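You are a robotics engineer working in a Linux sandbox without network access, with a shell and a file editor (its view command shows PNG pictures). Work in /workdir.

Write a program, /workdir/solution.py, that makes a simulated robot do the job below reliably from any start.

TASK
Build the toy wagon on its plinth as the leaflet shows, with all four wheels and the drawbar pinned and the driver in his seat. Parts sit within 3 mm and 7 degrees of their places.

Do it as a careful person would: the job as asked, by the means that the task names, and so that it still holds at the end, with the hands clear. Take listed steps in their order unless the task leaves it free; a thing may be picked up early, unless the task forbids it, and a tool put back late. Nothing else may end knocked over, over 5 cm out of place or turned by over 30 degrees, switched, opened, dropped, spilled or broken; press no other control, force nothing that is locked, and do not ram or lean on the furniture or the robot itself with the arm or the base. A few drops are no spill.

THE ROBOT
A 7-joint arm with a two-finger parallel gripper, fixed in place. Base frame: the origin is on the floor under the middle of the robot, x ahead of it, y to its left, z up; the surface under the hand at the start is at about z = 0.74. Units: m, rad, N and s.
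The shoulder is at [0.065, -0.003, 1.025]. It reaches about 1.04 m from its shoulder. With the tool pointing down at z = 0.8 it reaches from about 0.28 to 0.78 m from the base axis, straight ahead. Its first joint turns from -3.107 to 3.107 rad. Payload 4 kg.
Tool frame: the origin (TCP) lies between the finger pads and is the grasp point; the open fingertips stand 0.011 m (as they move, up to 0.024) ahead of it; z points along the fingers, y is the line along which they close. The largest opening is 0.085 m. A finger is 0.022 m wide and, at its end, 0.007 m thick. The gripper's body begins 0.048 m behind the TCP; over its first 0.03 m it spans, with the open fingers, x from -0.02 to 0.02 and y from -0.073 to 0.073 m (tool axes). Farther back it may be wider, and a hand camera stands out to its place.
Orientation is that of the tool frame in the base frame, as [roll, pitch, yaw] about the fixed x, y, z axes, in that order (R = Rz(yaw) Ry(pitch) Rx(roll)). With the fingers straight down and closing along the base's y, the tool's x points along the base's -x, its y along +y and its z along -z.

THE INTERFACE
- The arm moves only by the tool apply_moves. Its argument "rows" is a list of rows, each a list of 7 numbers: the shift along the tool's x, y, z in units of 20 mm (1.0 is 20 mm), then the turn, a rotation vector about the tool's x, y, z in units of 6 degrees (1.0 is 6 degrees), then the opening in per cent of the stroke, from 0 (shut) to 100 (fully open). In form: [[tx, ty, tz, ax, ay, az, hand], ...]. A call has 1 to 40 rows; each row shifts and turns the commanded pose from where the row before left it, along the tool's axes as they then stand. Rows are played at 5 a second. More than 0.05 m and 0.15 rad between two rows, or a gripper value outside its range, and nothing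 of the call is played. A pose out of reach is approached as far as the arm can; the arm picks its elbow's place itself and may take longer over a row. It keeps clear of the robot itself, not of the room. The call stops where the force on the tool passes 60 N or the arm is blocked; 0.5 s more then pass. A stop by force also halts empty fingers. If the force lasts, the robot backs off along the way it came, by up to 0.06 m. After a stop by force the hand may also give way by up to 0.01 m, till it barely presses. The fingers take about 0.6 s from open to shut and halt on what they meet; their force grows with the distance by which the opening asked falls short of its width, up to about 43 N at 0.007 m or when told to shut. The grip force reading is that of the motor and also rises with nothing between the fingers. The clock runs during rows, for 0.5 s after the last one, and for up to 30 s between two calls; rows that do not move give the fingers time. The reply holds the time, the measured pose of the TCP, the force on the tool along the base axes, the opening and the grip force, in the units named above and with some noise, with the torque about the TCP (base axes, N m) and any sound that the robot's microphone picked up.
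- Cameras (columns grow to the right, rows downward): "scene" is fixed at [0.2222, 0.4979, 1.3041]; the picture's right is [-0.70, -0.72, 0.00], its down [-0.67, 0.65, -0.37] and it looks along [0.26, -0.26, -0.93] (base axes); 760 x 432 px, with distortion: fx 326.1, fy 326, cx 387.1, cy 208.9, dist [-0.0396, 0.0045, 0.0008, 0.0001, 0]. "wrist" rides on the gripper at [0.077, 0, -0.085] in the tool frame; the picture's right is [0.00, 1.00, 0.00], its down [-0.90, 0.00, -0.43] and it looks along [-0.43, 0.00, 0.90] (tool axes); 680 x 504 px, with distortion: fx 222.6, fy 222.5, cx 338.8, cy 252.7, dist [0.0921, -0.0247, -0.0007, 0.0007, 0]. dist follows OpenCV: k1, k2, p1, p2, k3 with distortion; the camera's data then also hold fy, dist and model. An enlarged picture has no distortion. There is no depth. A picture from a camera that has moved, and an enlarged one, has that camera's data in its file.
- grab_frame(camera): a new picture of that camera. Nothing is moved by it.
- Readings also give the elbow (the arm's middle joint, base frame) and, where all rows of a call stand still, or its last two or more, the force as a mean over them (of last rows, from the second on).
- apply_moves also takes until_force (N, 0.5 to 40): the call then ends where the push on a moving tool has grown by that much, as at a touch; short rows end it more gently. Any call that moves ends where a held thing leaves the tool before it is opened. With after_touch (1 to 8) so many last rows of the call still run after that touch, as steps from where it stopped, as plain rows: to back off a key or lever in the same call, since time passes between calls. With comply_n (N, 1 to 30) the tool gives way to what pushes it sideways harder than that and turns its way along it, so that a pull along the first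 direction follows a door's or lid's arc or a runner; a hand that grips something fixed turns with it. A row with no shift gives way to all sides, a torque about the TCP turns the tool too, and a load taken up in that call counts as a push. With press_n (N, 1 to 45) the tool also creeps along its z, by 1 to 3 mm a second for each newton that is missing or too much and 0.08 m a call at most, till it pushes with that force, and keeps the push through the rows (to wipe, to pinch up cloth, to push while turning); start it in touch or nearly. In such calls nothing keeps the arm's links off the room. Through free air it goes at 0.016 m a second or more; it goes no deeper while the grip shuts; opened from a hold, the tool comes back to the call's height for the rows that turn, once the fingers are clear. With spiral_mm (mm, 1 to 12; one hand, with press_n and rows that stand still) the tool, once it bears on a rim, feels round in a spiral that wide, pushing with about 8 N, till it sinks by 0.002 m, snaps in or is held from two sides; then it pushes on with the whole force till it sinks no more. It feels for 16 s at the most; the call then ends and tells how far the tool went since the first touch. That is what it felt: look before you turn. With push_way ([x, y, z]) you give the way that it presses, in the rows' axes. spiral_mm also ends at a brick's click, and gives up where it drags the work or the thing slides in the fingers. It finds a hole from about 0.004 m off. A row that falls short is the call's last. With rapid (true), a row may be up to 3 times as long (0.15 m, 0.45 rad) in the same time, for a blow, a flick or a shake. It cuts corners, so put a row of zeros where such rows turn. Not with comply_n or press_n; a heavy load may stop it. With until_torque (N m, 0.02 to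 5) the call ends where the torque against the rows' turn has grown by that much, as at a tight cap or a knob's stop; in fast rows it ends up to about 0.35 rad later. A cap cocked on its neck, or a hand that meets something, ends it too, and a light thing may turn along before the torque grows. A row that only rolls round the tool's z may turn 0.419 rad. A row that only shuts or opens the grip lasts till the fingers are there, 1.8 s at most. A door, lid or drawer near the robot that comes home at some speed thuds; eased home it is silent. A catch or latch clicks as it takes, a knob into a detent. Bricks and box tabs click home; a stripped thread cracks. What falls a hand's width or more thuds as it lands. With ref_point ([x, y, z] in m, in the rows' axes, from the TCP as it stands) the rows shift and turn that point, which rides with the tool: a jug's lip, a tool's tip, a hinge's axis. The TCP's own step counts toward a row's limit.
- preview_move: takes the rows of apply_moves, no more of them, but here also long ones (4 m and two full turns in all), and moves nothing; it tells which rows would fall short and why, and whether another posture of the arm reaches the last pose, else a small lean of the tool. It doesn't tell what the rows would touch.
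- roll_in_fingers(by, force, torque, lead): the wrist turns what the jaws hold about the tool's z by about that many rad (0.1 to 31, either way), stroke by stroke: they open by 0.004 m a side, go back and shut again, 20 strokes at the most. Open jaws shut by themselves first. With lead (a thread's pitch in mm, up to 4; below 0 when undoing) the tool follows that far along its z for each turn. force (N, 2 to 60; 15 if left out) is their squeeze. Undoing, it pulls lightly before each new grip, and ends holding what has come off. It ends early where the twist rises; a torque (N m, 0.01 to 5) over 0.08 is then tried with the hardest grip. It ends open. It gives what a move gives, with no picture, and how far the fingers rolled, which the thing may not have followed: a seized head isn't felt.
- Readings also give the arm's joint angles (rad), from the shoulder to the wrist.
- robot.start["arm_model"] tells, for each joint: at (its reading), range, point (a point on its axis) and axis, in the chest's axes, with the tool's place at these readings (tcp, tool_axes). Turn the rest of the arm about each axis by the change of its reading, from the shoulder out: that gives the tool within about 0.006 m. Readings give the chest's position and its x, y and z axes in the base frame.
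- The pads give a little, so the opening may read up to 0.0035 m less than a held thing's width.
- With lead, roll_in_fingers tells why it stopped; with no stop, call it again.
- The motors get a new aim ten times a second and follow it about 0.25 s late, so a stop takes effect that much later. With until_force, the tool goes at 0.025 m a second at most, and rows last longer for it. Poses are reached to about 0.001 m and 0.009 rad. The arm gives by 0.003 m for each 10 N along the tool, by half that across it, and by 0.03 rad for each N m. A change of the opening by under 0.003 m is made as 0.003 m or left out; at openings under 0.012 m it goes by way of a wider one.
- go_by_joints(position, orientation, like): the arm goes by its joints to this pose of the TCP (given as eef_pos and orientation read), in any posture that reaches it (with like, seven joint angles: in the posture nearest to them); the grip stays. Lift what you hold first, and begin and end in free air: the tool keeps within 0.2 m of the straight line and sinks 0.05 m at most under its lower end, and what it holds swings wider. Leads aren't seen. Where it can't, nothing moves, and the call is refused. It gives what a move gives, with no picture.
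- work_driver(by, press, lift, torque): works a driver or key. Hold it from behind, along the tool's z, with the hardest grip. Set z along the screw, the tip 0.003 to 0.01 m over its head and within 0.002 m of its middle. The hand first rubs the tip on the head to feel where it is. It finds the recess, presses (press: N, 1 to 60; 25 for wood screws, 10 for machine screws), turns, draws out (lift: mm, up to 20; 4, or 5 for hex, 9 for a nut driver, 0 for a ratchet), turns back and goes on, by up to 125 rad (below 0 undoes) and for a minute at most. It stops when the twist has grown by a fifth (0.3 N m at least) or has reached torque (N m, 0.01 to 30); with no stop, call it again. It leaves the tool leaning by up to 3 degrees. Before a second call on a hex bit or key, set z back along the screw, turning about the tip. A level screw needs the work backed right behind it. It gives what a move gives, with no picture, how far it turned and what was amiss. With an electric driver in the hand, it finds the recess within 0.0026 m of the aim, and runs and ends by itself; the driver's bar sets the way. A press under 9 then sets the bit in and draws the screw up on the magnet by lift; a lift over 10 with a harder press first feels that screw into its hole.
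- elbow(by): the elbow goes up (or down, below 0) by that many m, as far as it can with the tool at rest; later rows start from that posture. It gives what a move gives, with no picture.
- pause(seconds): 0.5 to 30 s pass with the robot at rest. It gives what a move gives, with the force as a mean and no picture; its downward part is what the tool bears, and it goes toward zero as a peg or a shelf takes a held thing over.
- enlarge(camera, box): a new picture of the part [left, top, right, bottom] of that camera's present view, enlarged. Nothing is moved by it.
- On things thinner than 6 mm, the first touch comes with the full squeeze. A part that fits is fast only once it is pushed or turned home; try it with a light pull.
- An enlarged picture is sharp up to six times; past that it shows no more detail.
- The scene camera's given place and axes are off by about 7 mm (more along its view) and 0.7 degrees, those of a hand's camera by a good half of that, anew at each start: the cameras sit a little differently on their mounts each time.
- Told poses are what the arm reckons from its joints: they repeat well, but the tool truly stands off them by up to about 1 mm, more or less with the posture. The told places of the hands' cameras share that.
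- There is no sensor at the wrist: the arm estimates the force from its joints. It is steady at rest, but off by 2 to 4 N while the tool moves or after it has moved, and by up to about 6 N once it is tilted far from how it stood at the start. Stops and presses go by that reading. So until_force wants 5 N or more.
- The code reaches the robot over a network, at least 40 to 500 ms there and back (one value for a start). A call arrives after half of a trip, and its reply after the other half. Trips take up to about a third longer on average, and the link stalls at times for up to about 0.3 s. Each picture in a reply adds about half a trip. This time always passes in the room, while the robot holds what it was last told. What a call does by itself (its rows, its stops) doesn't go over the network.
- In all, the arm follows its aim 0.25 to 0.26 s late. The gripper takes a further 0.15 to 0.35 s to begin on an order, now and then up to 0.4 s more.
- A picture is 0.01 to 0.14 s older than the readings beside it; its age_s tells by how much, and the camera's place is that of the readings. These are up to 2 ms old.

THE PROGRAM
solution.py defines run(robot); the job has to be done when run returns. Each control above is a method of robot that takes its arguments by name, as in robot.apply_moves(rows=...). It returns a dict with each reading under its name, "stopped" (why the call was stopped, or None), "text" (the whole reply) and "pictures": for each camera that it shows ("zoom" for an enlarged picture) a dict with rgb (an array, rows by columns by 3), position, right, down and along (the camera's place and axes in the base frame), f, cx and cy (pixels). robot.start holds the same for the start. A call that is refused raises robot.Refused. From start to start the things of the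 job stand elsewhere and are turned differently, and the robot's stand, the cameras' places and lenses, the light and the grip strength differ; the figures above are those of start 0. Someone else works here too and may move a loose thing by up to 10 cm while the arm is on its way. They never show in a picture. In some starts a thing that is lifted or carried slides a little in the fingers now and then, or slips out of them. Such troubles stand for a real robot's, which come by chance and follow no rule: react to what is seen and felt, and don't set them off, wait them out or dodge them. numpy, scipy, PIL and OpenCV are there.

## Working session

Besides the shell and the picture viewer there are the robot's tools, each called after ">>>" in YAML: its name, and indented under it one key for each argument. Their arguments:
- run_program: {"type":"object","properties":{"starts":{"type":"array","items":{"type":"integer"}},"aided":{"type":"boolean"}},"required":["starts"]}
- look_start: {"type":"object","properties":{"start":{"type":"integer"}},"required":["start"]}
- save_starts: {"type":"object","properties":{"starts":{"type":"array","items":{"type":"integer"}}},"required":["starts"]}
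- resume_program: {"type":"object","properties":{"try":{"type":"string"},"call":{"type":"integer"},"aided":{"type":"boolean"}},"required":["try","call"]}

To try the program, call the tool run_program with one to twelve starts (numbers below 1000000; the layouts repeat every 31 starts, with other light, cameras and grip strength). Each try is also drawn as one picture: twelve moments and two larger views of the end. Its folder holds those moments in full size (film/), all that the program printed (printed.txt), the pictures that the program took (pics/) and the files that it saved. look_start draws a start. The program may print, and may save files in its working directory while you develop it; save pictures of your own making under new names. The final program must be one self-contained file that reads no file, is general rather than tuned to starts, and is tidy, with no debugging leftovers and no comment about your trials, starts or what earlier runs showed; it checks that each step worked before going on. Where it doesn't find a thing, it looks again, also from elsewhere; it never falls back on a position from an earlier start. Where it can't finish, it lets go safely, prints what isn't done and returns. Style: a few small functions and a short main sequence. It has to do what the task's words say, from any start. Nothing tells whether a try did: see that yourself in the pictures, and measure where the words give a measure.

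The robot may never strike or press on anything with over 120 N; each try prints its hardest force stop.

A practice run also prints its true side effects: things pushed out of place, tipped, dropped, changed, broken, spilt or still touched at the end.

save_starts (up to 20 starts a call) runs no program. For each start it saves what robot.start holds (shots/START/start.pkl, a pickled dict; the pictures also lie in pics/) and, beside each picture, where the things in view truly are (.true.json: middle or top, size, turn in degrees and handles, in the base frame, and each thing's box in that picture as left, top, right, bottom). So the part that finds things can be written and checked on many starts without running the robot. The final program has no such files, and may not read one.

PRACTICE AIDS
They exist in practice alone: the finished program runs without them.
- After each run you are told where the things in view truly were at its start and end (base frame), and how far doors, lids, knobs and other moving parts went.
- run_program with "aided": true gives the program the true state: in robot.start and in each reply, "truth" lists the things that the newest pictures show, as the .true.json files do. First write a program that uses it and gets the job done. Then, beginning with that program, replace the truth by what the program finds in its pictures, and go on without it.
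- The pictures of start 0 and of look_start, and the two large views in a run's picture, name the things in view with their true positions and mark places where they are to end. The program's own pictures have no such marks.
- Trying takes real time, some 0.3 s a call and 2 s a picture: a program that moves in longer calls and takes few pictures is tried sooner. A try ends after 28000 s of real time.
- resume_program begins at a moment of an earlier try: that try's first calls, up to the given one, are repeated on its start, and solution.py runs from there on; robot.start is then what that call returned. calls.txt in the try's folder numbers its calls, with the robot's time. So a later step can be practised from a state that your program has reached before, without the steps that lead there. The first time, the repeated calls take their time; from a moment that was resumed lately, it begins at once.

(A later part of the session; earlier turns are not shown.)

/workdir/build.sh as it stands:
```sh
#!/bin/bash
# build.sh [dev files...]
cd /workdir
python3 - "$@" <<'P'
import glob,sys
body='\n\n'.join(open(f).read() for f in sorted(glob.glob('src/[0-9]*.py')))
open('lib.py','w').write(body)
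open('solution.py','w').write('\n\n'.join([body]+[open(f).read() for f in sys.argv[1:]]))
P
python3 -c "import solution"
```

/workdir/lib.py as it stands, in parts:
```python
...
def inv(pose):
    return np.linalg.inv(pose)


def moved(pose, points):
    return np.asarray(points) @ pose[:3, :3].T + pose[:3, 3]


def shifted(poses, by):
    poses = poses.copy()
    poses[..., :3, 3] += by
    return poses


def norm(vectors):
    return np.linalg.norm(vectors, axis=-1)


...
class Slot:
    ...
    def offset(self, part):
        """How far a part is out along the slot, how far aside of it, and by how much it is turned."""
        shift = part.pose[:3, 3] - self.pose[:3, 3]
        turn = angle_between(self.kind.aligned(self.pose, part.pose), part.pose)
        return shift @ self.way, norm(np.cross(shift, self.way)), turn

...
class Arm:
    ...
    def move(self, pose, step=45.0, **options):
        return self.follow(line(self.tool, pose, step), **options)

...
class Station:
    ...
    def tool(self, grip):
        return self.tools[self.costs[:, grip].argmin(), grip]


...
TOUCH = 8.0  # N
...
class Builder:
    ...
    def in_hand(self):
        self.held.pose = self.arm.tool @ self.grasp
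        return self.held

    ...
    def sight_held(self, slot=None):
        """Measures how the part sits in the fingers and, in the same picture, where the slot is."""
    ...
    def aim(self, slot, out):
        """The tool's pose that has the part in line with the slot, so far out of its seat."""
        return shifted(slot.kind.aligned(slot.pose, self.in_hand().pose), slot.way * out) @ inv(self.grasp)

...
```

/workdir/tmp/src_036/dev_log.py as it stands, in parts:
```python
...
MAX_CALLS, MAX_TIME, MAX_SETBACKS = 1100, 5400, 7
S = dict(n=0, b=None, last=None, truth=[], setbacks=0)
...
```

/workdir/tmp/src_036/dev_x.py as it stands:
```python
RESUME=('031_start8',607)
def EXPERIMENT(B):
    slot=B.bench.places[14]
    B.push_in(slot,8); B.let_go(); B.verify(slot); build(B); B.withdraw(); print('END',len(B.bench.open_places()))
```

```bash
cd /workdir && cat src/60_plan.py src/dev_log.py src/dev_drop.py src/dev_x.py
```

```text
# ---------------------------------------------------------------- choosing grips

BACK = 50.0  # how far along its own axis the open hand stands off a part before and after a grip
TRANSFER = 9.0  # what it costs to take a part up once more, against the costs of awkward poses and narrow gaps


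class Station:
    """A pose where a part is taken or left, with the tool's pose and its cost for every grip and symmetric turn."""

    def __init__(self, arm, kind, pose, out, slot=None, part=None, cost=0.0):
        if kind.is_round:
            level = pose[2, :3] if abs(pose[2, 2]) < 0.97 else pose[0, :3]
            pose = pose @ frame(turn=Z * heading(level))
        self.kind, self.pose, self.out, self.slot, self.part, self.is_checked = kind, pose, out, slot, part, False
        self.tools = pose @ kind.same[:, None] @ kind.grips
        passed = self.tools, shifted(self.tools, out + 45 * Z), shifted(self.tools @ frame(Z * -BACK), 25 * Z)
        self.costs = cost + np.mean([arm.strain(tools) for tools in passed], axis=0)
        if slot and slot.is_tight:
            self.costs[:, 1::2] = self.costs[:, kind.grips[:, 2, 2] > -np.cos(15.5 * DEG)] = np.inf

    def check(self, bench, mover):
        """Adds the cost of coming near things. Loose parts that are in the way at a slot can be cleared first.
        Gives the least cost."""
        things = bench.others(self.part or mover)
        loose = [thing for thing in things if self.slot and not self.part and bench.is_loose(thing)]
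        things, is_tight = [thing for thing in things if thing not in loose], self.slot and self.slot.is_tight
        play = 0 if is_tight else LEAST_PLAY if self.part else PLAY
        for width, shift in product(np.unique(self.kind.widths), (0 * Z, self.out, self.out + 20 * Z)):
            chosen = (self.kind.widths == width) & np.isfinite(self.costs)
            balls, tools = hand_balls(width + play), shifted(self.tools[chosen], shift)
            gaps = clearance(balls, tools, things, 5)
            gaps[clearance(balls, tools, bench.floors[1:], 1) < (0.3 if self.part else 0.7)] = 0
            crowded = clearance(balls, tools, loose, 3) < 3
            self.costs[chosen] += np.where(gaps > 0.5, (5 - gaps) ** 2 / 5 + TRANSFER * crowded, np.inf)
        if is_tight:
            self.costs = np.mean([np.roll(self.costs, twist, axis=0) for twist in (-1, 0, 1)], axis=0)
        self.is_checked = True
        return (self.costs + self.kind.costs).min()

    def grip_costs(self):
        return self.costs.min(axis=0) + (not self.is_checked)

    def tool(self, grip):
        return self.tools[self.costs[:, grip].argmin(), grip]


def way_out(bench, part):
    """The shortest slide after which a loose part can be lifted, or None if it is boxed in."""
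    things = bench.others(part)
    least = min(2, clearance(part.shape.balls, part.pose, things)[0] - 0.5)
    for slide in [0 * X] + [length * way for length in range(10, 110, 10) for way in ring(12)]:
        path = [slide * share + 2 * Z for share in (0.25, 0.5, 0.75)] + [slide + rise * Z for rise in range(2, 80, 6)]
        if clearance(part.shape.balls, [shifted(part.pose, step) for step in path], things, 3).min() >= least:
            return slide + 2 * Z
    return None


def free_spots(bench, mover, count=3):
    """Points of the board, off the wagon's sides and front, with most room around them."""
    points = np.array([(x, y, BOARD + 5) for x in range(-180, 70, 10) for y in range(-390, 400, 10) if abs(y) > 80])
    room = np.min([thing.distance(points) for thing in bench.others(mover)], axis=0)
    room = np.minimum(room, norm(np.maximum(np.abs(points[:, :2]) - (100, 135), 0)))
    room = np.minimum(room, np.minimum(points[:, 0] - BOARD_X[0], BOARD_X[1] - points[:, 0]) + 10)
    room -= np.abs(points[:, 1]) / 25
    for _ in range(count):
        best = points[room.argmax()]
        room[norm(points - best) < 150] = -np.inf
        yield best - 5 * Z


def source(arm, bench, part):
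    slot = bench.slot_of(part)
    out = slot.way * (slot.depth + 4 - slot.offset(part)[0]) if slot else way_out(bench, part)
    return Station(arm, part.kind, part.pose, 2 * Z if out is None else out, slot, part, 30 * (out is None))


def goal(arm, slot):
    return Station(arm, slot.kind, shifted(slot.pose, slot.way * slot.drop), slot.way * (slot.depth + 4), slot)


def spots(arm, bench, kind, mover):
    """Stations on the free board, where a part stays clear of everything and of the edges."""
    for spot, up, yaw in product(free_spots(bench, mover), kind.ups[:kind.steady], range(0, 360, 30)):
        laid = Part(kind, kind.lying(up, yaw * DEG, spot))
        is_on_board = bench.floors[1].distance(laid.corners * (1, 1, 0) + BENCH * Z).max() < 0
        if (yaw == 0 or up[0] or not kind.is_round) and is_on_board:
            gap = clearance(laid.shape.balls, laid.pose, bench.others(mover), 20)[0]
            if gap > 6 and not any(blocks(laid, slot) for slot in bench.open_places()):
                yield Station(arm, kind, laid.pose, 2 * Z, cost=(20 - gap) / 4)


def blocks(part, slot):
    """Whether a loose part lies in the way of what goes into the slot."""
    if norm(part.middle - slot.pose[:3, 3]) > 220:
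        return False
    path = [shifted(slot.pose, slot.way * out) for out in np.linspace(0, slot.depth + 12, 8)]
    return clearance(slot.kind.shape.balls, path, [part], 4).min() < 4


def is_hemmed_in(arm, bench, part, slot):
    """Whether a loose part would be hard to grip beside what goes into the slot, and can still be got away."""
    seated = Part(slot.kind, slot.pose)
    if clearance(part.shape.balls, part.pose, [seated], 45)[0] >= 45:
        return False
    bench.parts.append(seated)
    cost = source(arm, bench, part).check(bench, part)
    bench.parts.remove(seated)
    return cost > 10 and bool(plan_aside(arm, bench, part) or next(shoves(arm, bench, part), None))


def next_transfer(bench, sources, stops, goals):
    """The first transfer of the cheapest way from a source to a goal: where from, by which grip and where to.
    Each stop pairs a station where the part can be left with that where it is taken up again."""
    mover = sources[0].part if len(sources) == 1 else None
    extra = sources[0].kind.costs + TRANSFER
    puts, takes = goals + [stop[0] for stop in stops], [stop[1] for stop in stops] + sources
    ways = norm(np.array([[(put.pose - take.pose)[:3, 3] for put in puts] for take in takes])) / 150
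    while True:
        put_costs, take_costs = (np.array([station.grip_costs() for station in group]) for group in (puts, takes))
        remaining = np.full(len(takes), np.inf)
        for _ in range(5):
            onward = put_costs + np.r_[np.zeros(len(goals)), remaining[:len(stops)]][:, None]
            totals = (take_costs + extra)[:, None] + ways[..., None] + onward
            remaining = totals.min(axis=(1, 2))
        take, route = len(stops) + remaining[len(stops):].argmin(), []
        if not np.isfinite(remaining[take]):
            return None
        while take >= 0 and len(route) < 5:
            put, grip = np.unravel_index(totals[take].argmin(), onward.shape)
            route.append((takes[take], grip, puts[put]))
            take = put - len(goals)
        unchecked = {station for transfer in route for station in transfer[::2] if not station.is_checked}
        if not unchecked:
            if DEBUG: print('  route', round(remaining[len(stops):].min(), 1), [(a.pose[:3, 3].round().tolist(), int(g), b.pose[:3, 3].round().tolist()) for a, g, b in route])
            return route[0]
        for station in unchecked:
            station.check(bench, mover)


def plan_for(arm, bench, parts, slot):
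    """The next transfer that brings one of the parts nearer to the slot, or None."""
    sources = [source(arm, bench, part) for part in parts]
    stops = [(station, station) for station in spots(arm, bench, slot.kind, parts[0] if len(parts) == 1 else None)]
    stops += [(goal(arm, holder), Station(arm, slot.kind, holder.pose, holder.way * holder.depth, holder))
              for holder in bench.holders if holder.kind is slot.kind and not bench.part_in(holder)]
    return next_transfer(bench, sources, stops, [goal(arm, slot)])


def plan_aside(arm, bench, part):
    """The transfer that takes a part out of the way, or None."""
    goals = list(spots(arm, bench, part.kind, part))
    goals += [goal(arm, holder) for holder in bench.holders if holder.kind is part.kind and not bench.part_in(holder)]
    return next_transfer(bench, [source(arm, bench, part)], [], goals) if goals else None


def plan_release(arm, bench, part, hand):
    """The tool's pose that has a held part, however it hangs, as low on a free spot as it gets."""
    options = []
    for spot, spin, lean in product(free_spots(bench, None), range(0, 360, 30), range(-45, 46, 15)):
        tool = upright(spin * DEG) @ frame(turn=Y * lean * DEG)
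        laid = Thing(part.shape, tool @ inv(arm.tool) @ part.pose)
        foot = min(laid.corners[:, 2].min(), lowest(hand, tool) - 1)
        tool = shifted(tool, spot - np.r_[laid.middle[:2], foot])
        cost = arm.strain(shifted(tool, 60 * Z)) + (laid.middle[2] - foot) / 2 - clearance(hand, tool, bench.others())
        options.append((cost[0], tool))
    return min(options, key=lambda option: option[0])[1]


def helpful_shifts(arm, bench, part, floor, ways):
    """The shifts along the level ways that bring a loose part to where it is easier to grip, the best first."""
    things = bench.others(part) + [bench.floors[1]] * (floor is bench.floors[2])
    lengths, options = np.arange(0, 95, 5), []
    for way in ways:
        poses = [shifted(part.pose, length * way) for length in lengths]
        gaps = clearance(part.shape.balls, poses, things, 30)
        under = (part.centre + np.outer(lengths, way)) * (1, 1, 0) + floor.middle[2] * Z
        margins = -floor.distance(under)
        count = np.minimum.accumulate((gaps > min(gaps[0] - 1, 3)) & (margins > min(margins[0] - 1, 25))).sum()
        costs = np.maximum(norm((under - arm.shoulder)[:, :2]) - 620, 0) / 6 + lengths / 10 - (gaps + margins) / 4
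        stations = [Station(arm, part.kind, pose, 2 * Z, part=part) for pose in poses[:count:2]]
        costs = costs[:count:2] + [min(station.check(bench, part), 40) for station in stations]
        if costs.min() < costs[0] - 1:
            options.append((costs.min(), lengths[2 * costs.argmin()] * way))
    return [shift for _, shift in sorted(options, key=lambda option: option[0])]


def tips_on(point, spin, lean):
    """The tool's pose that has the lowest part of the shut fingertips at a point."""
    tool = frame(turn=lean) @ upright(spin)
    corners = moved(tool, CORNERS * (PAD_HALF_WIDTH, 7, 0) + Z * fingertip(0))
    return shifted(tool, point - corners[corners[:, 2] < corners[:, 2].min() + 0.5].mean(axis=0))


def rolls(arm, bench, part, floor):
    """Strokes that roll a lying round part under the fingertips; it goes half as far as they do."""
    solids = sorted(part.shape.solids, key=lambda solid: -solid[1].prod())
    radius, side = solids[0][1][0], unit(np.cross(Z, part.pose[:3, 2]))
    tops = [(part.pose @ pose)[:3, 3] + radius * Z for pose, half, _ in solids if half[0] == radius]
    for shift in helpful_shifts(arm, bench, part, floor, (side, -side)):
        way = unit(shift)
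        for top, lead, lean, flip in product(tops, (8, 2, -3), (0, 15, -15, 30, -30, 45, -45), (0, np.pi)):
            start = tips_on(top - lead * way, heading(way) + flip, way * lean * DEG)
            yield start, way * 2 * min(lead + 8, norm(shift)), 3.5


def topples(bench, part):
    """Strokes that tip a rail over from its edge, or the seat from its end."""
    height = np.ptp(part.corners[:, 2])
    for side, along, spin, lean in product((-1, 1), (0, 0.25, -0.25), range(0, 360, 90), (0, 25, -25)):
        way, aside = side * part.pose[:3, 2], along * np.ptp(part.shape.corners[:, 0]) * part.pose[:3, 0]
        back = 16 - ((part.corners - part.middle) @ way).min()
        if clearance(part.shape.balls, shifted(part.pose, height * way), bench.others(part))[0] > 0:
            start = part.middle + aside + height / 4 * Z - back * way
            yield tips_on(start, heading(way) + spin * DEG, way * lean * DEG), (back + height / 2 - 8) * way, 0.0


def pushes(arm, bench, part, floor, ways):
    """Strokes that push a part along one of the ways, aimed at its centre of mass."""
    leans = [0 * Z] + [way * angle * DEG for angle in (20, 35, 50) for way in ring(12)]
    foot = np.r_[part.centre[:2], floor.pose[2, 3] + 2.5]
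    tools = np.array([tips_on(foot, spin * DEG, lean) for lean, spin in product(leans, range(0, 360, 45))])
    tools = tools[lowest(hand_balls(0), tools) > foot[2] - 1]
    for shift in helpful_shifts(arm, bench, part, floor, ways):
        way = unit(shift)
        costs = arm.strain(shifted(tools, 60 * Z - 30 * way)) + 4 * np.abs(way @ tools[:, :3, :2]).min(axis=1)
        for tool in tools[np.argsort(costs)[:np.sum(costs < 12)]]:
            backs = np.array([shifted(tool, -way * back) for back in range(110, 0, -2)])
            yield backs[np.argmax(clearance(hand_balls(0), backs, [part], 4) < 4) - 1], shift + 5 * way, 0.0


def shoves(arm, bench, part):
    """The ways to move a loose part that can't be gripped with the shut fingers: where they start, their stroke and
    by how much they press down. A part that can roll is not pushed sideways, for it may jam and shoot off."""
    floor = min(bench.floors, key=lambda floor: abs(floor.pose[2, 3] - part.corners[:, 2].min()))
    balls, things = hand_balls(0), bench.others(part) + bench.floors[1:]
    axis, is_lying = unit(part.pose[:3, 2] * (1, 1, 0)), abs(part.pose[2, 2]) < 0.5
    if is_lying and part.kind.is_round:
        strokes = chain(rolls(arm, bench, part, floor), pushes(arm, bench, part, floor, (axis, -axis)))
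    else:
        strokes = chain(topples(bench, part) if abs(part.pose[2, 1]) > 0.9 else (),
                        pushes(arm, bench, part, floor, moved(frame(turn=Z * 7.5 * DEG), ring(24))))
    for start, stroke, press in strokes:
        path = np.array([shifted(start, stroke * share) for share in np.linspace(0, 1, 9)])
        rises = np.array([shifted(path, rise * Z) for rise in (0, 15, 30, 50)])
        if clearance(balls, rises[:, 0], things, 2).min() > 1 and clearance(balls, rises[1:, 0], [part], 3).min() > 2:
            is_free = (clearance(balls, rises, things, 2).reshape(4, -1) > 1) & (arm.strain(rises) < 12)
            share = (np.minimum.accumulate(is_free.all(axis=0)).sum() - 1) / 8
            if share == 1 or share * norm(stroke) > 14:
                yield start, stroke * share, press
import pickle, time, builtins, traceback
_run = run
RESUME = None      # (run folder, call)
DROPS = {}
EXPERIMENT = None  # function of the builder
MAX_CALLS, MAX_TIME, MAX_SETBACKS = 1100, 5400, 7
S = dict(n=0, b=None, last=None, truth=[], setbacks=0)
class Watchdog(BaseException): pass
def truth_of(word, near=None):
    o = inv(S['b'].arm.origin)
    T = [(t['name'][:12], moved(o, 1000 * np.array(t['centre'])).round(1), t.get('tilt')) for t in S['truth'] if word in t['name']]
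    return T if near is None else min(T, key=lambda t: norm(t[1] - near), default=None)
def restore(robot, folder, call):
    d = pickle.load(open(f'/workdir/runs/{folder}/states.pkl', 'rb'))
    st = [s for s in d['states'] if s['n'] <= call][-1]
    later = [s for s in d['states'] if s['n'] == call + 1]
    st = later[0] if later else st
    class Old: start = d['start']
    S['start'] = d['start']
    arm = Arm(Old); arm.robot = robot; arm.rebase(st['origin']); arm.mount_error = st['err']; arm.white = st['white']
    B = Builder(arm); b = B.bench
    b.parts = [Part(KINDS[k], p) for k, p in st['parts']]
    for f, p in zip(b.fixtures, st['fix']): f.pose = p
    if st['held']:
        k, B.grasp, B.width = st['held']; B.held = Part(KINDS[k], arm.tool @ B.grasp)
    arm.note(robot.pause(seconds=0.5)); arm.asked = 0 if st['held'] else arm.opening
    return B
def run(robot):
    log = open('log.txt', 'w'); states = []; t0 = time.time(); brief = []
    S['n'] = first = RESUME[1] if RESUME else 0; S['start'] = dict(robot.start)
    def pr(*a):
        line = ' '.join(str(x) for x in a)
        log.write(f"{S['n']:4d} {line}\n"); log.flush()
        if not line.startswith((' ', 'STEP')): brief.append(f"{S['n']}:{line}")
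        S['setbacks'] += line.startswith('Setback')
        if S['setbacks'] > MAX_SETBACKS: S['setbacks'] = -99; raise Watchdog('setbacks')
    globals()['print'] = pr
    np.set_printoptions(suppress=True, precision=2, linewidth=200)
    class Spy:
        def __getattr__(self, k):
            f = getattr(robot, k)
            if k in ('start', 'Refused'): return f
            def call(**kw):
                if S['n'] - first > MAX_CALLS or time.time() - t0 > MAX_TIME: raise Watchdog('calls or time')
                if S.get('drop') and k == 'apply_moves' and len(kw['rows']) > 4:
                    S['drop'] = False; rows = [list(x) for x in kw['rows'][:rng.integers(4, 15)]]
                    for x in rows[-3:]: x[6] = min(100, (S['b'].width + 12) / 0.85)
                    f(rows=rows); S['n'] += 1; kw = dict(rows=[[0] * 7]); pr('DROP', S['b'].held.kind.name)
                    r = dict(f(**kw), stopped='stopped at a made drop')
                else: r = f(**kw)
                S['n'] += 1; S['last'] = r
                if r.get('truth'): S['truth'] = r['truth']
                if r.get('stopped'): pr('      stopped:', str(r['stopped'])[11:60])
                if S['b']:
                    b = S['b']; a = b.arm
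                    states.append(dict(n=S['n'], call=k, origin=a.origin, mount=a.mount, err=a.mount_error, white=a.white, opening=a.opening, joints=a.joints,
                        parts=[(KINDS.index(p.kind), p.pose) for p in b.bench.parts], fix=[f.pose for f in b.bench.fixtures],
                        held=b.held and (KINDS.index(b.held.kind), b.grasp, b.width), truth=r.get('truth'),
                        pos=np.array(r['pictures']['zoom']['position']) if k == 'enlarge' else None))
                return r
            return call
    rng = np.random.default_rng(int(robot.start['pictures']['wrist']['rgb'].sum()) if not RESUME else 1)
    lift = Builder.lift
    def spy_lift(self, out):
        lift(self, out); S['drop'] = rng.random() < DROPS.get(self.held.kind.name, 0)
    Builder.lift = spy_lift
    init = Builder.__init__
    def spy_init(self, *a):
        init(self, *a); S['b'] = self
    Builder.__init__ = spy_init
    try:
        if RESUME: (EXPERIMENT or build)(restore(Spy(), *RESUME))
        else: _run(Spy())
    except Watchdog as w:
        pr('WATCHDOG', w)
    except Exception:
        pr('CRASH', traceback.format_exc()[-700:])
    pickle.dump(dict(states=states, start=S['start']), open('states.pkl', 'wb'))
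    builtins.print(' | '.join(brief)[-1500:], f"| {S['n'] - first} calls {time.time()-t0:.0f}s cpu {time.process_time():.0f}s")
DROPS = {'linchpin': 0.07, 'wheel': 0.1, 'stake': 0.2, 'side rail': 0.3, 'drawbar': 0.25, 'seat': 0.35, 'driver': 0.4}
MAX_CALLS, MAX_TIME, MAX_SETBACKS = 1500, 7500, 14
RESUME=('036_start26',718)
MAX_CALLS=700; MAX_TIME=1700
def EXPERIMENT(B):
    slot=B.bench.places[14]; arm=B.arm; rng=np.random.default_rng(3); o=inv(arm.origin)
    def state():
        T=[(t['name'].split()[-1],moved(o,1000*np.array(t['centre'])),t) for t in S['truth']]
        st=sorted([(round(c[1]/28),round(c[0]/45),*c.round(1),t['yaw']) for n,c,t in T if n=='stake'])
        r=[c for n,c,t in T if n=='rail' and c[2]>0]
        return np.array(st)[:,2:],(r[0]-B.in_hand().middle if r else np.zeros(3))
    last,ref=state(); print('start',last.tolist(),ref)
    for k in range(150):
        step=(1.5,0.5,4)[k%3] if k>5 else 1.5
        ok=arm.move(B.aim(slot,-0.8),step,until_force=TOUCH); short=slot.offset(B.in_hand())[0]; f=arm.force[2]
        now,r=state(); d=now-last if now.shape==last.shape else now
        arm.move(shifted(B.aim(slot,14),np.r_[rng.normal(size=2)*0.5,0]),3,until_force=25)
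        last,r2=state(); 
        print(f'  k{k} s{step} short {short:.1f} f {f:.1f} free',np.abs(d[:2,:3]).max(axis=1).round(1),d[:2,3],'rail',(r-ref).round(1),'z',last[:,2])
        if norm(r2-ref)>1.5: B.sight_held(slot); arm.move(B.aim(slot,14)); _,ref=state()
        if np.abs(last[-2:,2]-22).max()>3: break
```

```bash
cd /workdir && cat > src/dev_x.py <<'E'
RESUME=('036_start26',718)
MAX_CALLS=700; MAX_TIME=1700
def EXPERIMENT(B):
    slot=B.bench.places[14]; arm=B.arm; o=inv(arm.origin)
    def state():
        T=[(t['name'].split()[-1],moved(o,1000*np.array(t['centre'])),t) for t in S['truth']]
        st=sorted([(round(c[1]/28),round(c[0]/45),*c.round(1),t['yaw'],t.get('tilt') or 0) for n,c,t in T if n=='stake'])
        ch=[(c.round(1),t['yaw'],t.get('tilt')) for n,c,t in T if n=='chassis']
        return np.array(st)[:,2:].tolist(),ch
    print('start',state(), slot.offset(B.in_hand()), arm.tool.round(2).tolist())
    for out in np.arange(13,-1.5,-1.0):
        ok=arm.move(B.aim(slot,out),1.5,until_force=TOUCH)
        print(f'  out {out} short {slot.offset(B.in_hand())[0]:.1f} f',arm.force.round(1),state())
E
./build.sh src/dev_log.py src/dev_x.py
```

```text
(no output)
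```

>>> resume_program:
  try: "036_start26"
  call: 718
  aided: true

```text
start 26: the program ran to its end; ended at 1567 s after 16 calls; force stops 0; side effects: wagon rail2 is still touched; picture: runs/038_start26/film.png
truly, at the start (base frame, m): wooden linchpin middle [0.284, 0.37, 0.759], turned -160.0 degrees; wooden linchpin middle [0.363, 0.147, 0.759], turned -13.0 degrees; wooden linchpin middle [0.219, 0.307, 0.759], turned 23.0 degrees; wooden linchpin middle [0.757, 0.089, 0.759], turned 72.0 degrees; wooden linchpin middle [0.424, -0.006, 0.759], turned 38.0 degrees; wagon wheel middle [0.353, 0.34, 0.783], turned 41.0 degrees; wagon wheel middle [0.421, 0.399, 0.783], turned 41.0 degrees; wagon wheel middle [0.607, 0.045, 0.783], turned 41.0 degrees; wagon wheel middle [0.676, 0.104, 0.783], turned 41.0 degrees; turned stake middle [0.263, 0.461, 0.789], turned -49.0 degrees; turned stake middle [0.298, 0.491, 0.789], turned -49.0 degrees; turned stake middle [0.293, 0.427, 0.789], turned -49.0 degrees; turned stake middle [0.327, 0.457, 0.789], turned -49.0 degrees; side rail middle [0.718, -0.008, 0.757], turned 55.0 degrees; side rail middle [0.528, 0.097, 0.757], turned 95.0 degrees; drawbar middle [0.474, 0.319, 0.757], turned -56.0 degrees
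truly, at the end (base frame, m): wooden linchpin middle [0.452, 0.168, 0.812], turned 30.0 degrees; wooden linchpin middle [0.616, 0.208, 0.79], turned 32.0 degrees; wooden linchpin middle [0.421, 0.244, 0.79], turned -103.0 degrees; wooden linchpin middle [0.515, 0.325, 0.79], turned 55.0 degrees; wagon wheel middle [0.432, 0.232, 0.787], turned -139.0 degrees; wagon wheel middle [0.526, 0.312, 0.787], turned -139.0 degrees; wagon wheel middle [0.511, 0.14, 0.787], turned 41.0 degrees; wagon wheel middle [0.605, 0.221, 0.787], turned 41.0 degrees; turned stake middle [0.494, 0.242, 0.837], turned -49.0 degrees; turned stake middle [0.531, 0.2, 0.837], turned -78.0 degrees; turned stake middle [0.599, 0.258, 0.837], turned -80.0 degrees; turned stake middle [0.563, 0.301, 0.837], turned -94.0 degrees; side rail middle [0.718, -0.008, 0.757], turned 55.0 degrees; side rail middle [0.529, 0.272, 0.864], turned -49.0 degrees; drawbar middle [0.423, 0.143, 0.792], turned -49.0 degrees; wagon seat middle [0.657, -0.123, 0.773], turned 82.0 degrees
719:start ([[-8.3, -28.2, 22.0, -78.0, 180.0], [81.1, -29.1, 22.0, -80.0, 0.0], [-8.6, 27.8, 22.0, -49.0, 0.0], [82.2, 27.0, 22.0, -94.0, 0.0]], []) (np.float64(14.264368805451028), np.float64(0.8007761952271928), np.float64(0.005986871142928009)) [[0.99, -0.01, 0.17, 33.06], [-0.01, -1.0, 0.0, 29.01], [0.17, -0.0, -0.99, 85.99], [0.0, 0.0, 0.0, 1.0]] | 16 calls 20s cpu 0s
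```

```bash
cd /workdir && cat runs/038_start26/log.txt | cut -c1-220; sed -n '715,722p' runs/037_start26/calls.txt | cut -c1-250; head -5 runs/037_start26/log.txt | cut -c1-300
```

```text
 719 start ([[-8.3, -28.2, 22.0, -78.0, 180.0], [81.1, -29.1, 22.0, -80.0, 0.0], [-8.6, 27.8, 22.0, -49.0, 0.0], [82.2, 27.0, 22.0, -94.0, 0.0]], []) (np.float64(14.264368805451028), np.float64(0.8007761952271928), np.fl
 720   out 13.0 short 13.4 f [1.3 1.2 0.7] ([[-8.3, -28.2, 22.0, -78.0, 180.0], [81.1, -29.1, 22.0, -80.0, 0.0], [-8.6, 27.8, 22.0, -49.0, 0.0], [82.2, 27.0, 22.0, -94.0, 0.0]], [])
 721   out 12.0 short 11.8 f [0.8 1.  0.1] ([[-8.3, -28.2, 22.0, -78.0, 180.0], [81.1, -29.1, 22.0, -80.0, 0.0], [-8.6, 27.8, 22.0, -49.0, 0.0], [82.2, 27.0, 22.0, -94.0, 0.0]], [])
 722   out 11.0 short 10.6 f [0.3 0.3 0.8] ([[-8.3, -28.2, 22.0, -78.0, 180.0], [81.1, -29.1, 22.0, -80.0, 0.0], [-8.6, 27.8, 22.0, -49.0, 0.0], [82.2, 27.0, 22.0, -94.0, 0.0]], [])
 723   out 10.0 short 10.5 f [0.5 1.  1.5] ([[-8.3, -28.2, 22.0, -78.0, 180.0], [81.1, -29.1, 22.0, -80.0, 0.0], [-8.6, 27.8, 22.0, -49.0, 0.0], [82.2, 27.0, 22.0, -94.0, 0.0]], [])
 724   out 9.0 short 7.9 f [1.6 0.1 0.6] ([[-8.3, -28.2, 22.0, -78.0, 180.0], [81.1, -29.1, 22.0, -80.0, 0.0], [-8.6, 27.8, 22.0, -49.0, 0.0], [82.2, 27.0, 22.0, -94.0, 0.0]], [])
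 725   out 8.0 short 8.4 f [0.1 0.7 1.4] ([[-8.3, -28.2, 22.0, -78.0, 180.0], [81.1, -29.1, 22.0, -80.0, 0.0], [-8.6, 27.8, 22.0, -49.0, 0.0], [82.2, 27.0, 22.0, -94.0, 0.0]], [])
 726   out 7.0 short 7.9 f [0.3 1.7 1.7] ([[-8.3, -28.2, 22.0, -78.0, 180.0], [81.1, -29.1, 22.0, -80.0, 0.0], [-8.6, 27.8, 22.0, -49.0, 0.0], [82.2, 27.0, 22.0, -94.0, 0.0]], [])
 727   out 6.0 short 5.0 f [0.4 1.8 2.7] ([[-8.3, -28.2, 22.0, -78.0, 180.0], [81.1, -29.1, 22.0, -80.0, 0.0], [-8.6, 27.8, 22.0, -49.0, 0.0], [82.2, 27.0, 22.0, -94.0, 0.0]], [])
 728   out 5.0 short 6.4 f [0.3 0.5 2.1] ([[-8.3, -28.2, 22.0, -78.0, 180.0], [81.1, -29.1, 22.0, -80.0, 0.0], [-8.6, 27.8, 22.0, -49.0, 0.0], [82.2, 27.0, 22.0, -94.0, 0.0]], [])
 729   out 4.0 short 3.2 f [-0.3  1.8  1.7] ([[-8.3, -28.2, 22.0, -78.0, 180.0], [81.1, -29.1, 22.0, -80.0, 0.0], [-8.6, 27.8, 22.0, -49.0, 0.0], [82.2, 27.0, 22.0, -94.0, 0.0]], [])
 730   out 3.0 short 3.4 f [-0.4  0.9  1.4] ([[-8.3, -28.2, 22.0, -78.0, 180.0], [81.1, -29.1, 22.0, -80.0, 0.0], [-8.6, 27.8, 22.0, -49.0, 0.0], [81.4, 27.6, 22.0, -94.0, 1.0]], [])
 731   out 2.0 short 1.4 f [-0.5  0.7  2.7] ([[-8.3, -28.2, 22.0, -78.0, 180.0], [81.1, -29.1, 22.0, -80.0, 0.0], [-8.6, 27.8, 22.0, -49.0, 1.0], [82.2, 27.0, 22.0, -94.0, 1.0]], [])
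 732   out 1.0 short 1.7 f [0.3 1.6 1.7] ([[-8.3, -28.2, 22.0, -78.0, 180.0], [81.1, -29.1, 22.0, -80.0, 0.0], [-8.6, 27.8, 22.0, -49.0, 0.0], [82.2, 27.0, 22.0, -94.0, 0.0]], [])
 733   out 0.0 short 0.5 f [0.  1.6 4.2] ([[-8.3, -28.2, 22.0, -78.0, 180.0], [81.1, -29.1, 22.0, -80.0, 0.0], [-8.6, 27.8, 22.0, -49.0, 0.0], [82.2, 27.0, 22.0, -94.0, 0.0]], [])
 734   out -1.0 short 0.2 f [0.2 1.9 6.4] ([[-8.3, -28.2, 22.0, -78.0, 180.0], [81.1, -29.1, 22.0, -80.0, 0.0], [-8.6, 27.8, 22.0, -49.0, 0.0], [82.2, 27.0, 22.0, -94.0, 0.0]], [])
715 1550.8 s apply_moves
716 1550.8 s enlarge
717 1552.1 s apply_moves
718 1553.0 s apply_moves
719 1554.2 s pause
720 1557.0 s apply_moves
721 1558.6 s apply_moves
722 1561.0 s apply_moves
 719 start [[-8.3, -28.2, 22.0, -78.0], [81.1, -29.1, 22.0, -80.0], [-8.6, 27.8, 22.0, -49.0], [82.2, 27.0, 22.0, -94.0]] [-0.28 -0.83  0.68]
 721   k0 s1.5 short 0.7 f 5.4 free [ 89.4 108.3] [-5. -4.] rail [-0.3  0.7 -0.5] z [22.  8. 22. 22.]
 723   k1 s1.5 short 0.7 f 5.5 free [0. 0.] [0. 0.] rail [-0.6  0.4 -0.4] z [22.  8. 22. 22.]
 725   k2 s1.5 short 0.9 f 4.2 free [0. 0.] [0. 0.] rail [-0.1  0.3 -0.6] z [22.  8. 22. 22.]
 727   k3 s1.5 short 0.9 f 5.2 free [0. 0.] [0. 0.] rail [-0.5  0.3 -0.6] z [22.  8. 22. 22.]
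```

```bash
cd /workdir && python3 - <<'E'
s=open('src/dev_x.py').read()
s=s.replace("np.arange(13,-1.5,-1.0)","(3,-0.8)").replace("print('start',state(), slot.offset(B.in_hand()), arm.tool.round(2).tolist())","pass").replace("f'  out","f'out")
open('src/dev_x.py','w').write(s)
E
./build.sh src/dev_log.py src/dev_x.py
```

```text
(no output)
```

>>> resume_program:
  try: "036_start26"
  call: 718
  aided: true

```text
start 26: the program ran to its end; ended at 1558 s after 3 calls; force stops 0; side effects: wagon rail2 is still touched; picture: runs/039_start26/film.png
truly, at the start (base frame, m): wooden linchpin middle [0.284, 0.37, 0.759], turned -160.0 degrees; wooden linchpin middle [0.363, 0.147, 0.759], turned -13.0 degrees; wooden linchpin middle [0.219, 0.307, 0.759], turned 23.0 degrees; wooden linchpin middle [0.757, 0.089, 0.759], turned 72.0 degrees; wooden linchpin middle [0.424, -0.006, 0.759], turned 38.0 degrees; wagon wheel middle [0.353, 0.34, 0.783], turned 41.0 degrees; wagon wheel middle [0.421, 0.399, 0.783], turned 41.0 degrees; wagon wheel middle [0.607, 0.045, 0.783], turned 41.0 degrees; wagon wheel middle [0.676, 0.104, 0.783], turned 41.0 degrees; turned stake middle [0.263, 0.461, 0.789], turned -49.0 degrees; turned stake middle [0.298, 0.491, 0.789], turned -49.0 degrees; turned stake middle [0.293, 0.427, 0.789], turned -49.0 degrees; turned stake middle [0.327, 0.457, 0.789], turned -49.0 degrees; side rail middle [0.718, -0.008, 0.757], turned 55.0 degrees; side rail middle [0.528, 0.097, 0.757], turned 95.0 degrees; drawbar middle [0.474, 0.319, 0.757], turned -56.0 degrees
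truly, at the end (base frame, m): wooden linchpin middle [0.452, 0.168, 0.812], turned 30.0 degrees; wooden linchpin middle [0.616, 0.208, 0.79], turned 32.0 degrees; wooden linchpin middle [0.421, 0.244, 0.79], turned -103.0 degrees; wooden linchpin middle [0.515, 0.325, 0.79], turned 55.0 degrees; wagon wheel middle [0.432, 0.232, 0.787], turned -139.0 degrees; wagon wheel middle [0.526, 0.312, 0.787], turned -139.0 degrees; wagon wheel middle [0.511, 0.14, 0.787], turned 41.0 degrees; wagon wheel middle [0.605, 0.221, 0.787], turned 41.0 degrees; turned stake middle [0.494, 0.242, 0.837], turned -50.0 degrees; turned stake middle [0.531, 0.2, 0.837], turned -78.0 degrees; turned stake middle [0.599, 0.258, 0.837], turned -80.0 degrees; turned stake middle [0.563, 0.301, 0.837], turned -94.0 degrees; side rail middle [0.718, -0.008, 0.757], turned 55.0 degrees; side rail middle [0.529, 0.272, 0.865], turned -49.0 degrees; drawbar middle [0.423, 0.143, 0.792], turned -49.0 degrees; wagon seat middle [0.657, -0.123, 0.773], turned 82.0 degrees
720:out 3 short 3.2 f [0.5 0.3 1.3] ([[-8.3, -28.2, 22.0, -78.0, 180.0], [81.1, -29.1, 22.0, -80.0, 0.0], [-8.6, 27.8, 22.0, -50.0, 0.0], [82.2, 27.0, 22.0, -94.0, 0.0]], []) | 721:out -0.8 short 0.2 f [-0.2  1.9  5.1] ([[-8.3, -28.2, 22.0, -78.0, 180.0], [81.1, -29.1, 22.0, -80.0, 0.0], [-8.6, 27.8, 22.0, -50.0, 0.0], [82.2, 27.0, 22.0, -94.0, 0.0]], []) | 3 calls 7s cpu 0s
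```

```bash
cd /workdir && cat > src/dev_x.py <<'E'
RESUME=('036_start26',718)
MAX_CALLS=900; MAX_TIME=1700
def EXPERIMENT(B):
    slot=B.bench.places[14]; arm=B.arm; rng=np.random.default_rng(3); o=inv(arm.origin)
    def state():
        T=[(t['name'].split()[-1],moved(o,1000*np.array(t['centre'])),t) for t in S['truth']]
        st=sorted([(round(c[1]/28),round(c[0]/45),*c.round(1),t['yaw']) for n,c,t in T if n=='stake'])
        r=[c for n,c,t in T if n=='rail' and c[2]>0]
        return np.array(st)[:,2:],(r[0]-B.in_hand().middle if r else np.zeros(3))
    first,ref=state()
    for k in range(100):
        outs=(3,-0.8) if k<40 else (-0.8,)
        for out in outs: ok=arm.move(B.aim(slot,out),1.5,until_force=TOUCH)
        short=slot.offset(B.in_hand())[0]; f=arm.force[2]
        now,r=state(); d=now-first if now.shape==first.shape else now
        arm.move(shifted(B.aim(slot,14),np.r_[rng.normal(size=2)*0.4,0]),3,until_force=25)
        last,r2=state(); 
        print(f'  k{k} short {short:.1f} f {f:.1f} free',np.abs(d[:2,:3]).max(axis=1).round(1),d[:2,3],'rail',(r-ref).round(1),'z',last[:,2])
        if norm(r2-ref)>1.5: B.sight_held(slot); arm.move(B.aim(slot,14)); _,ref=state()
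        if np.abs(last[:,2]-22).max()>3: print('ended',k,last.tolist()); break
E
./build.sh src/dev_log.py src/dev_x.py
```

```text
(no output)
```

>>> resume_program:
  try: "036_start26"
  call: 718
  aided: true

```text
start 26: the program ran to its end; ended at 1992 s after 241 calls; force stops 0; side effects: wagon rail2 is still touched; picture: runs/040_start26/film.png
truly, at the start (base frame, m): wooden linchpin middle [0.284, 0.37, 0.759], turned -160.0 degrees; wooden linchpin middle [0.363, 0.147, 0.759], turned -13.0 degrees; wooden linchpin middle [0.219, 0.307, 0.759], turned 23.0 degrees; wooden linchpin middle [0.757, 0.089, 0.759], turned 72.0 degrees; wooden linchpin middle [0.424, -0.006, 0.759], turned 38.0 degrees; wagon wheel middle [0.353, 0.34, 0.783], turned 41.0 degrees; wagon wheel middle [0.421, 0.399, 0.783], turned 41.0 degrees; wagon wheel middle [0.607, 0.045, 0.783], turned 41.0 degrees; wagon wheel middle [0.676, 0.104, 0.783], turned 41.0 degrees; turned stake middle [0.263, 0.461, 0.789], turned -49.0 degrees; turned stake middle [0.298, 0.491, 0.789], turned -49.0 degrees; turned stake middle [0.293, 0.427, 0.789], turned -49.0 degrees; turned stake middle [0.327, 0.457, 0.789], turned -49.0 degrees; side rail middle [0.718, -0.008, 0.757], turned 55.0 degrees; side rail middle [0.528, 0.097, 0.757], turned 95.0 degrees; drawbar middle [0.474, 0.319, 0.757], turned -56.0 degrees
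truly, at the end (base frame, m): wooden linchpin middle [0.452, 0.169, 0.812], turned 30.0 degrees; wooden linchpin middle [0.616, 0.208, 0.79], turned 32.0 degrees; wooden linchpin middle [0.421, 0.244, 0.79], turned -103.0 degrees; wooden linchpin middle [0.515, 0.325, 0.79], turned 55.0 degrees; wagon wheel middle [0.432, 0.232, 0.787], turned -139.0 degrees; wagon wheel middle [0.526, 0.312, 0.787], turned -139.0 degrees; wagon wheel middle [0.511, 0.14, 0.787], turned 41.0 degrees; wagon wheel middle [0.605, 0.221, 0.787], turned 41.0 degrees; turned stake middle [0.494, 0.242, 0.837], turned -50.0 degrees; turned stake middle [0.531, 0.2, 0.837], turned -78.0 degrees; turned stake middle [0.599, 0.258, 0.837], turned -80.0 degrees; turned stake middle [0.563, 0.301, 0.837], turned -93.0 degrees; side rail middle [0.718, -0.008, 0.757], turned 55.0 degrees; side rail middle [0.528, 0.272, 0.877], turned -50.0 degrees; drawbar middle [0.423, 0.143, 0.792], turned -49.0 degrees; wagon seat middle [0.657, -0.123, 0.773], turned 82.0 degrees
 | 241 calls 698s cpu 1s
```

```bash
cd /workdir && awk 'NR%8==1' runs/040_start26/log.txt | cut -c1-140; grep -c 'free \[0. 0.\]' runs/040_start26/log.txt
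```

```text
 722   k0 short 0.2 f 5.1 free [0. 0.] [0. 0.] rail [0.1 0.2 0.1] z [22. 22. 22. 22.]
 746   k8 short 0.5 f 3.4 free [0. 0.] [0. 0.] rail [-0.4  0.5 -0.2] z [22. 22. 22. 22.]
 770   k16 short 0.5 f 4.3 free [0. 0.] [0. 0.] rail [-0.5  0.7 -0.2] z [22. 22. 22. 22.]
 794   k24 short -0.0 f 1.7 free [0. 0.] [0. 0.] rail [-0.1  0.8  0.3] z [22. 22. 22. 22.]
 818   k32 short 0.4 f 3.9 free [0. 0.] [0. 0.] rail [-0.1 -0.  -0.1] z [22. 22. 22. 22.]
 841   k40 short 0.2 f 3.8 free [0. 0.] [0. 0.] rail [-0.1 -0.1  0.1] z [22. 22. 22. 22.]
 857   k48 short 0.2 f 3.7 free [0. 0.] [0. 0.] rail [-0.5  0.2  0.1] z [22. 22. 22. 22.]
 873   k56 short 0.2 f 4.9 free [0. 0.] [0. 0.] rail [ 0.1  0.3 -0.9] z [22. 22. 22. 22.]
 889   k64 short 0.1 f 4.7 free [0. 0.] [0. 0.] rail [-0.4  0.1  0.2] z [22. 22. 22. 22.]
 905   k72 short 0.2 f 2.4 free [0. 0.] [0. 0.] rail [0.2 0.5 0.1] z [22. 22. 22. 22.]
 921   k80 short 0.3 f 2.4 free [0. 0.] [0. 0.] rail [-0.4  0.8 -0. ] z [22. 22. 22. 22.]
 937   k88 short 0.1 f 2.7 free [0. 0.] [0. 0.] rail [-0.2  0.4  0.2] z [22. 22. 22. 22.]
 953   k96 short 0.3 f 1.2 free [0. 0.] [0. 0.] rail [-0.3  0.4 -0. ] z [22. 22. 22. 22.]
100
2:leaflet: 1 chassis 2 wheels 3 4 pins 4 drawbar 5 its pin 6 stakes 7 rails 8 seat (back toward rails) 9 driver
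4:stands (-50|40,+-195) 64x32x12; stake block 76x76x20 at(-18,322.5); pin blocks u=-130 top 780 holes v=265,305,345,-265,-305; seat block (-160,-152)
```

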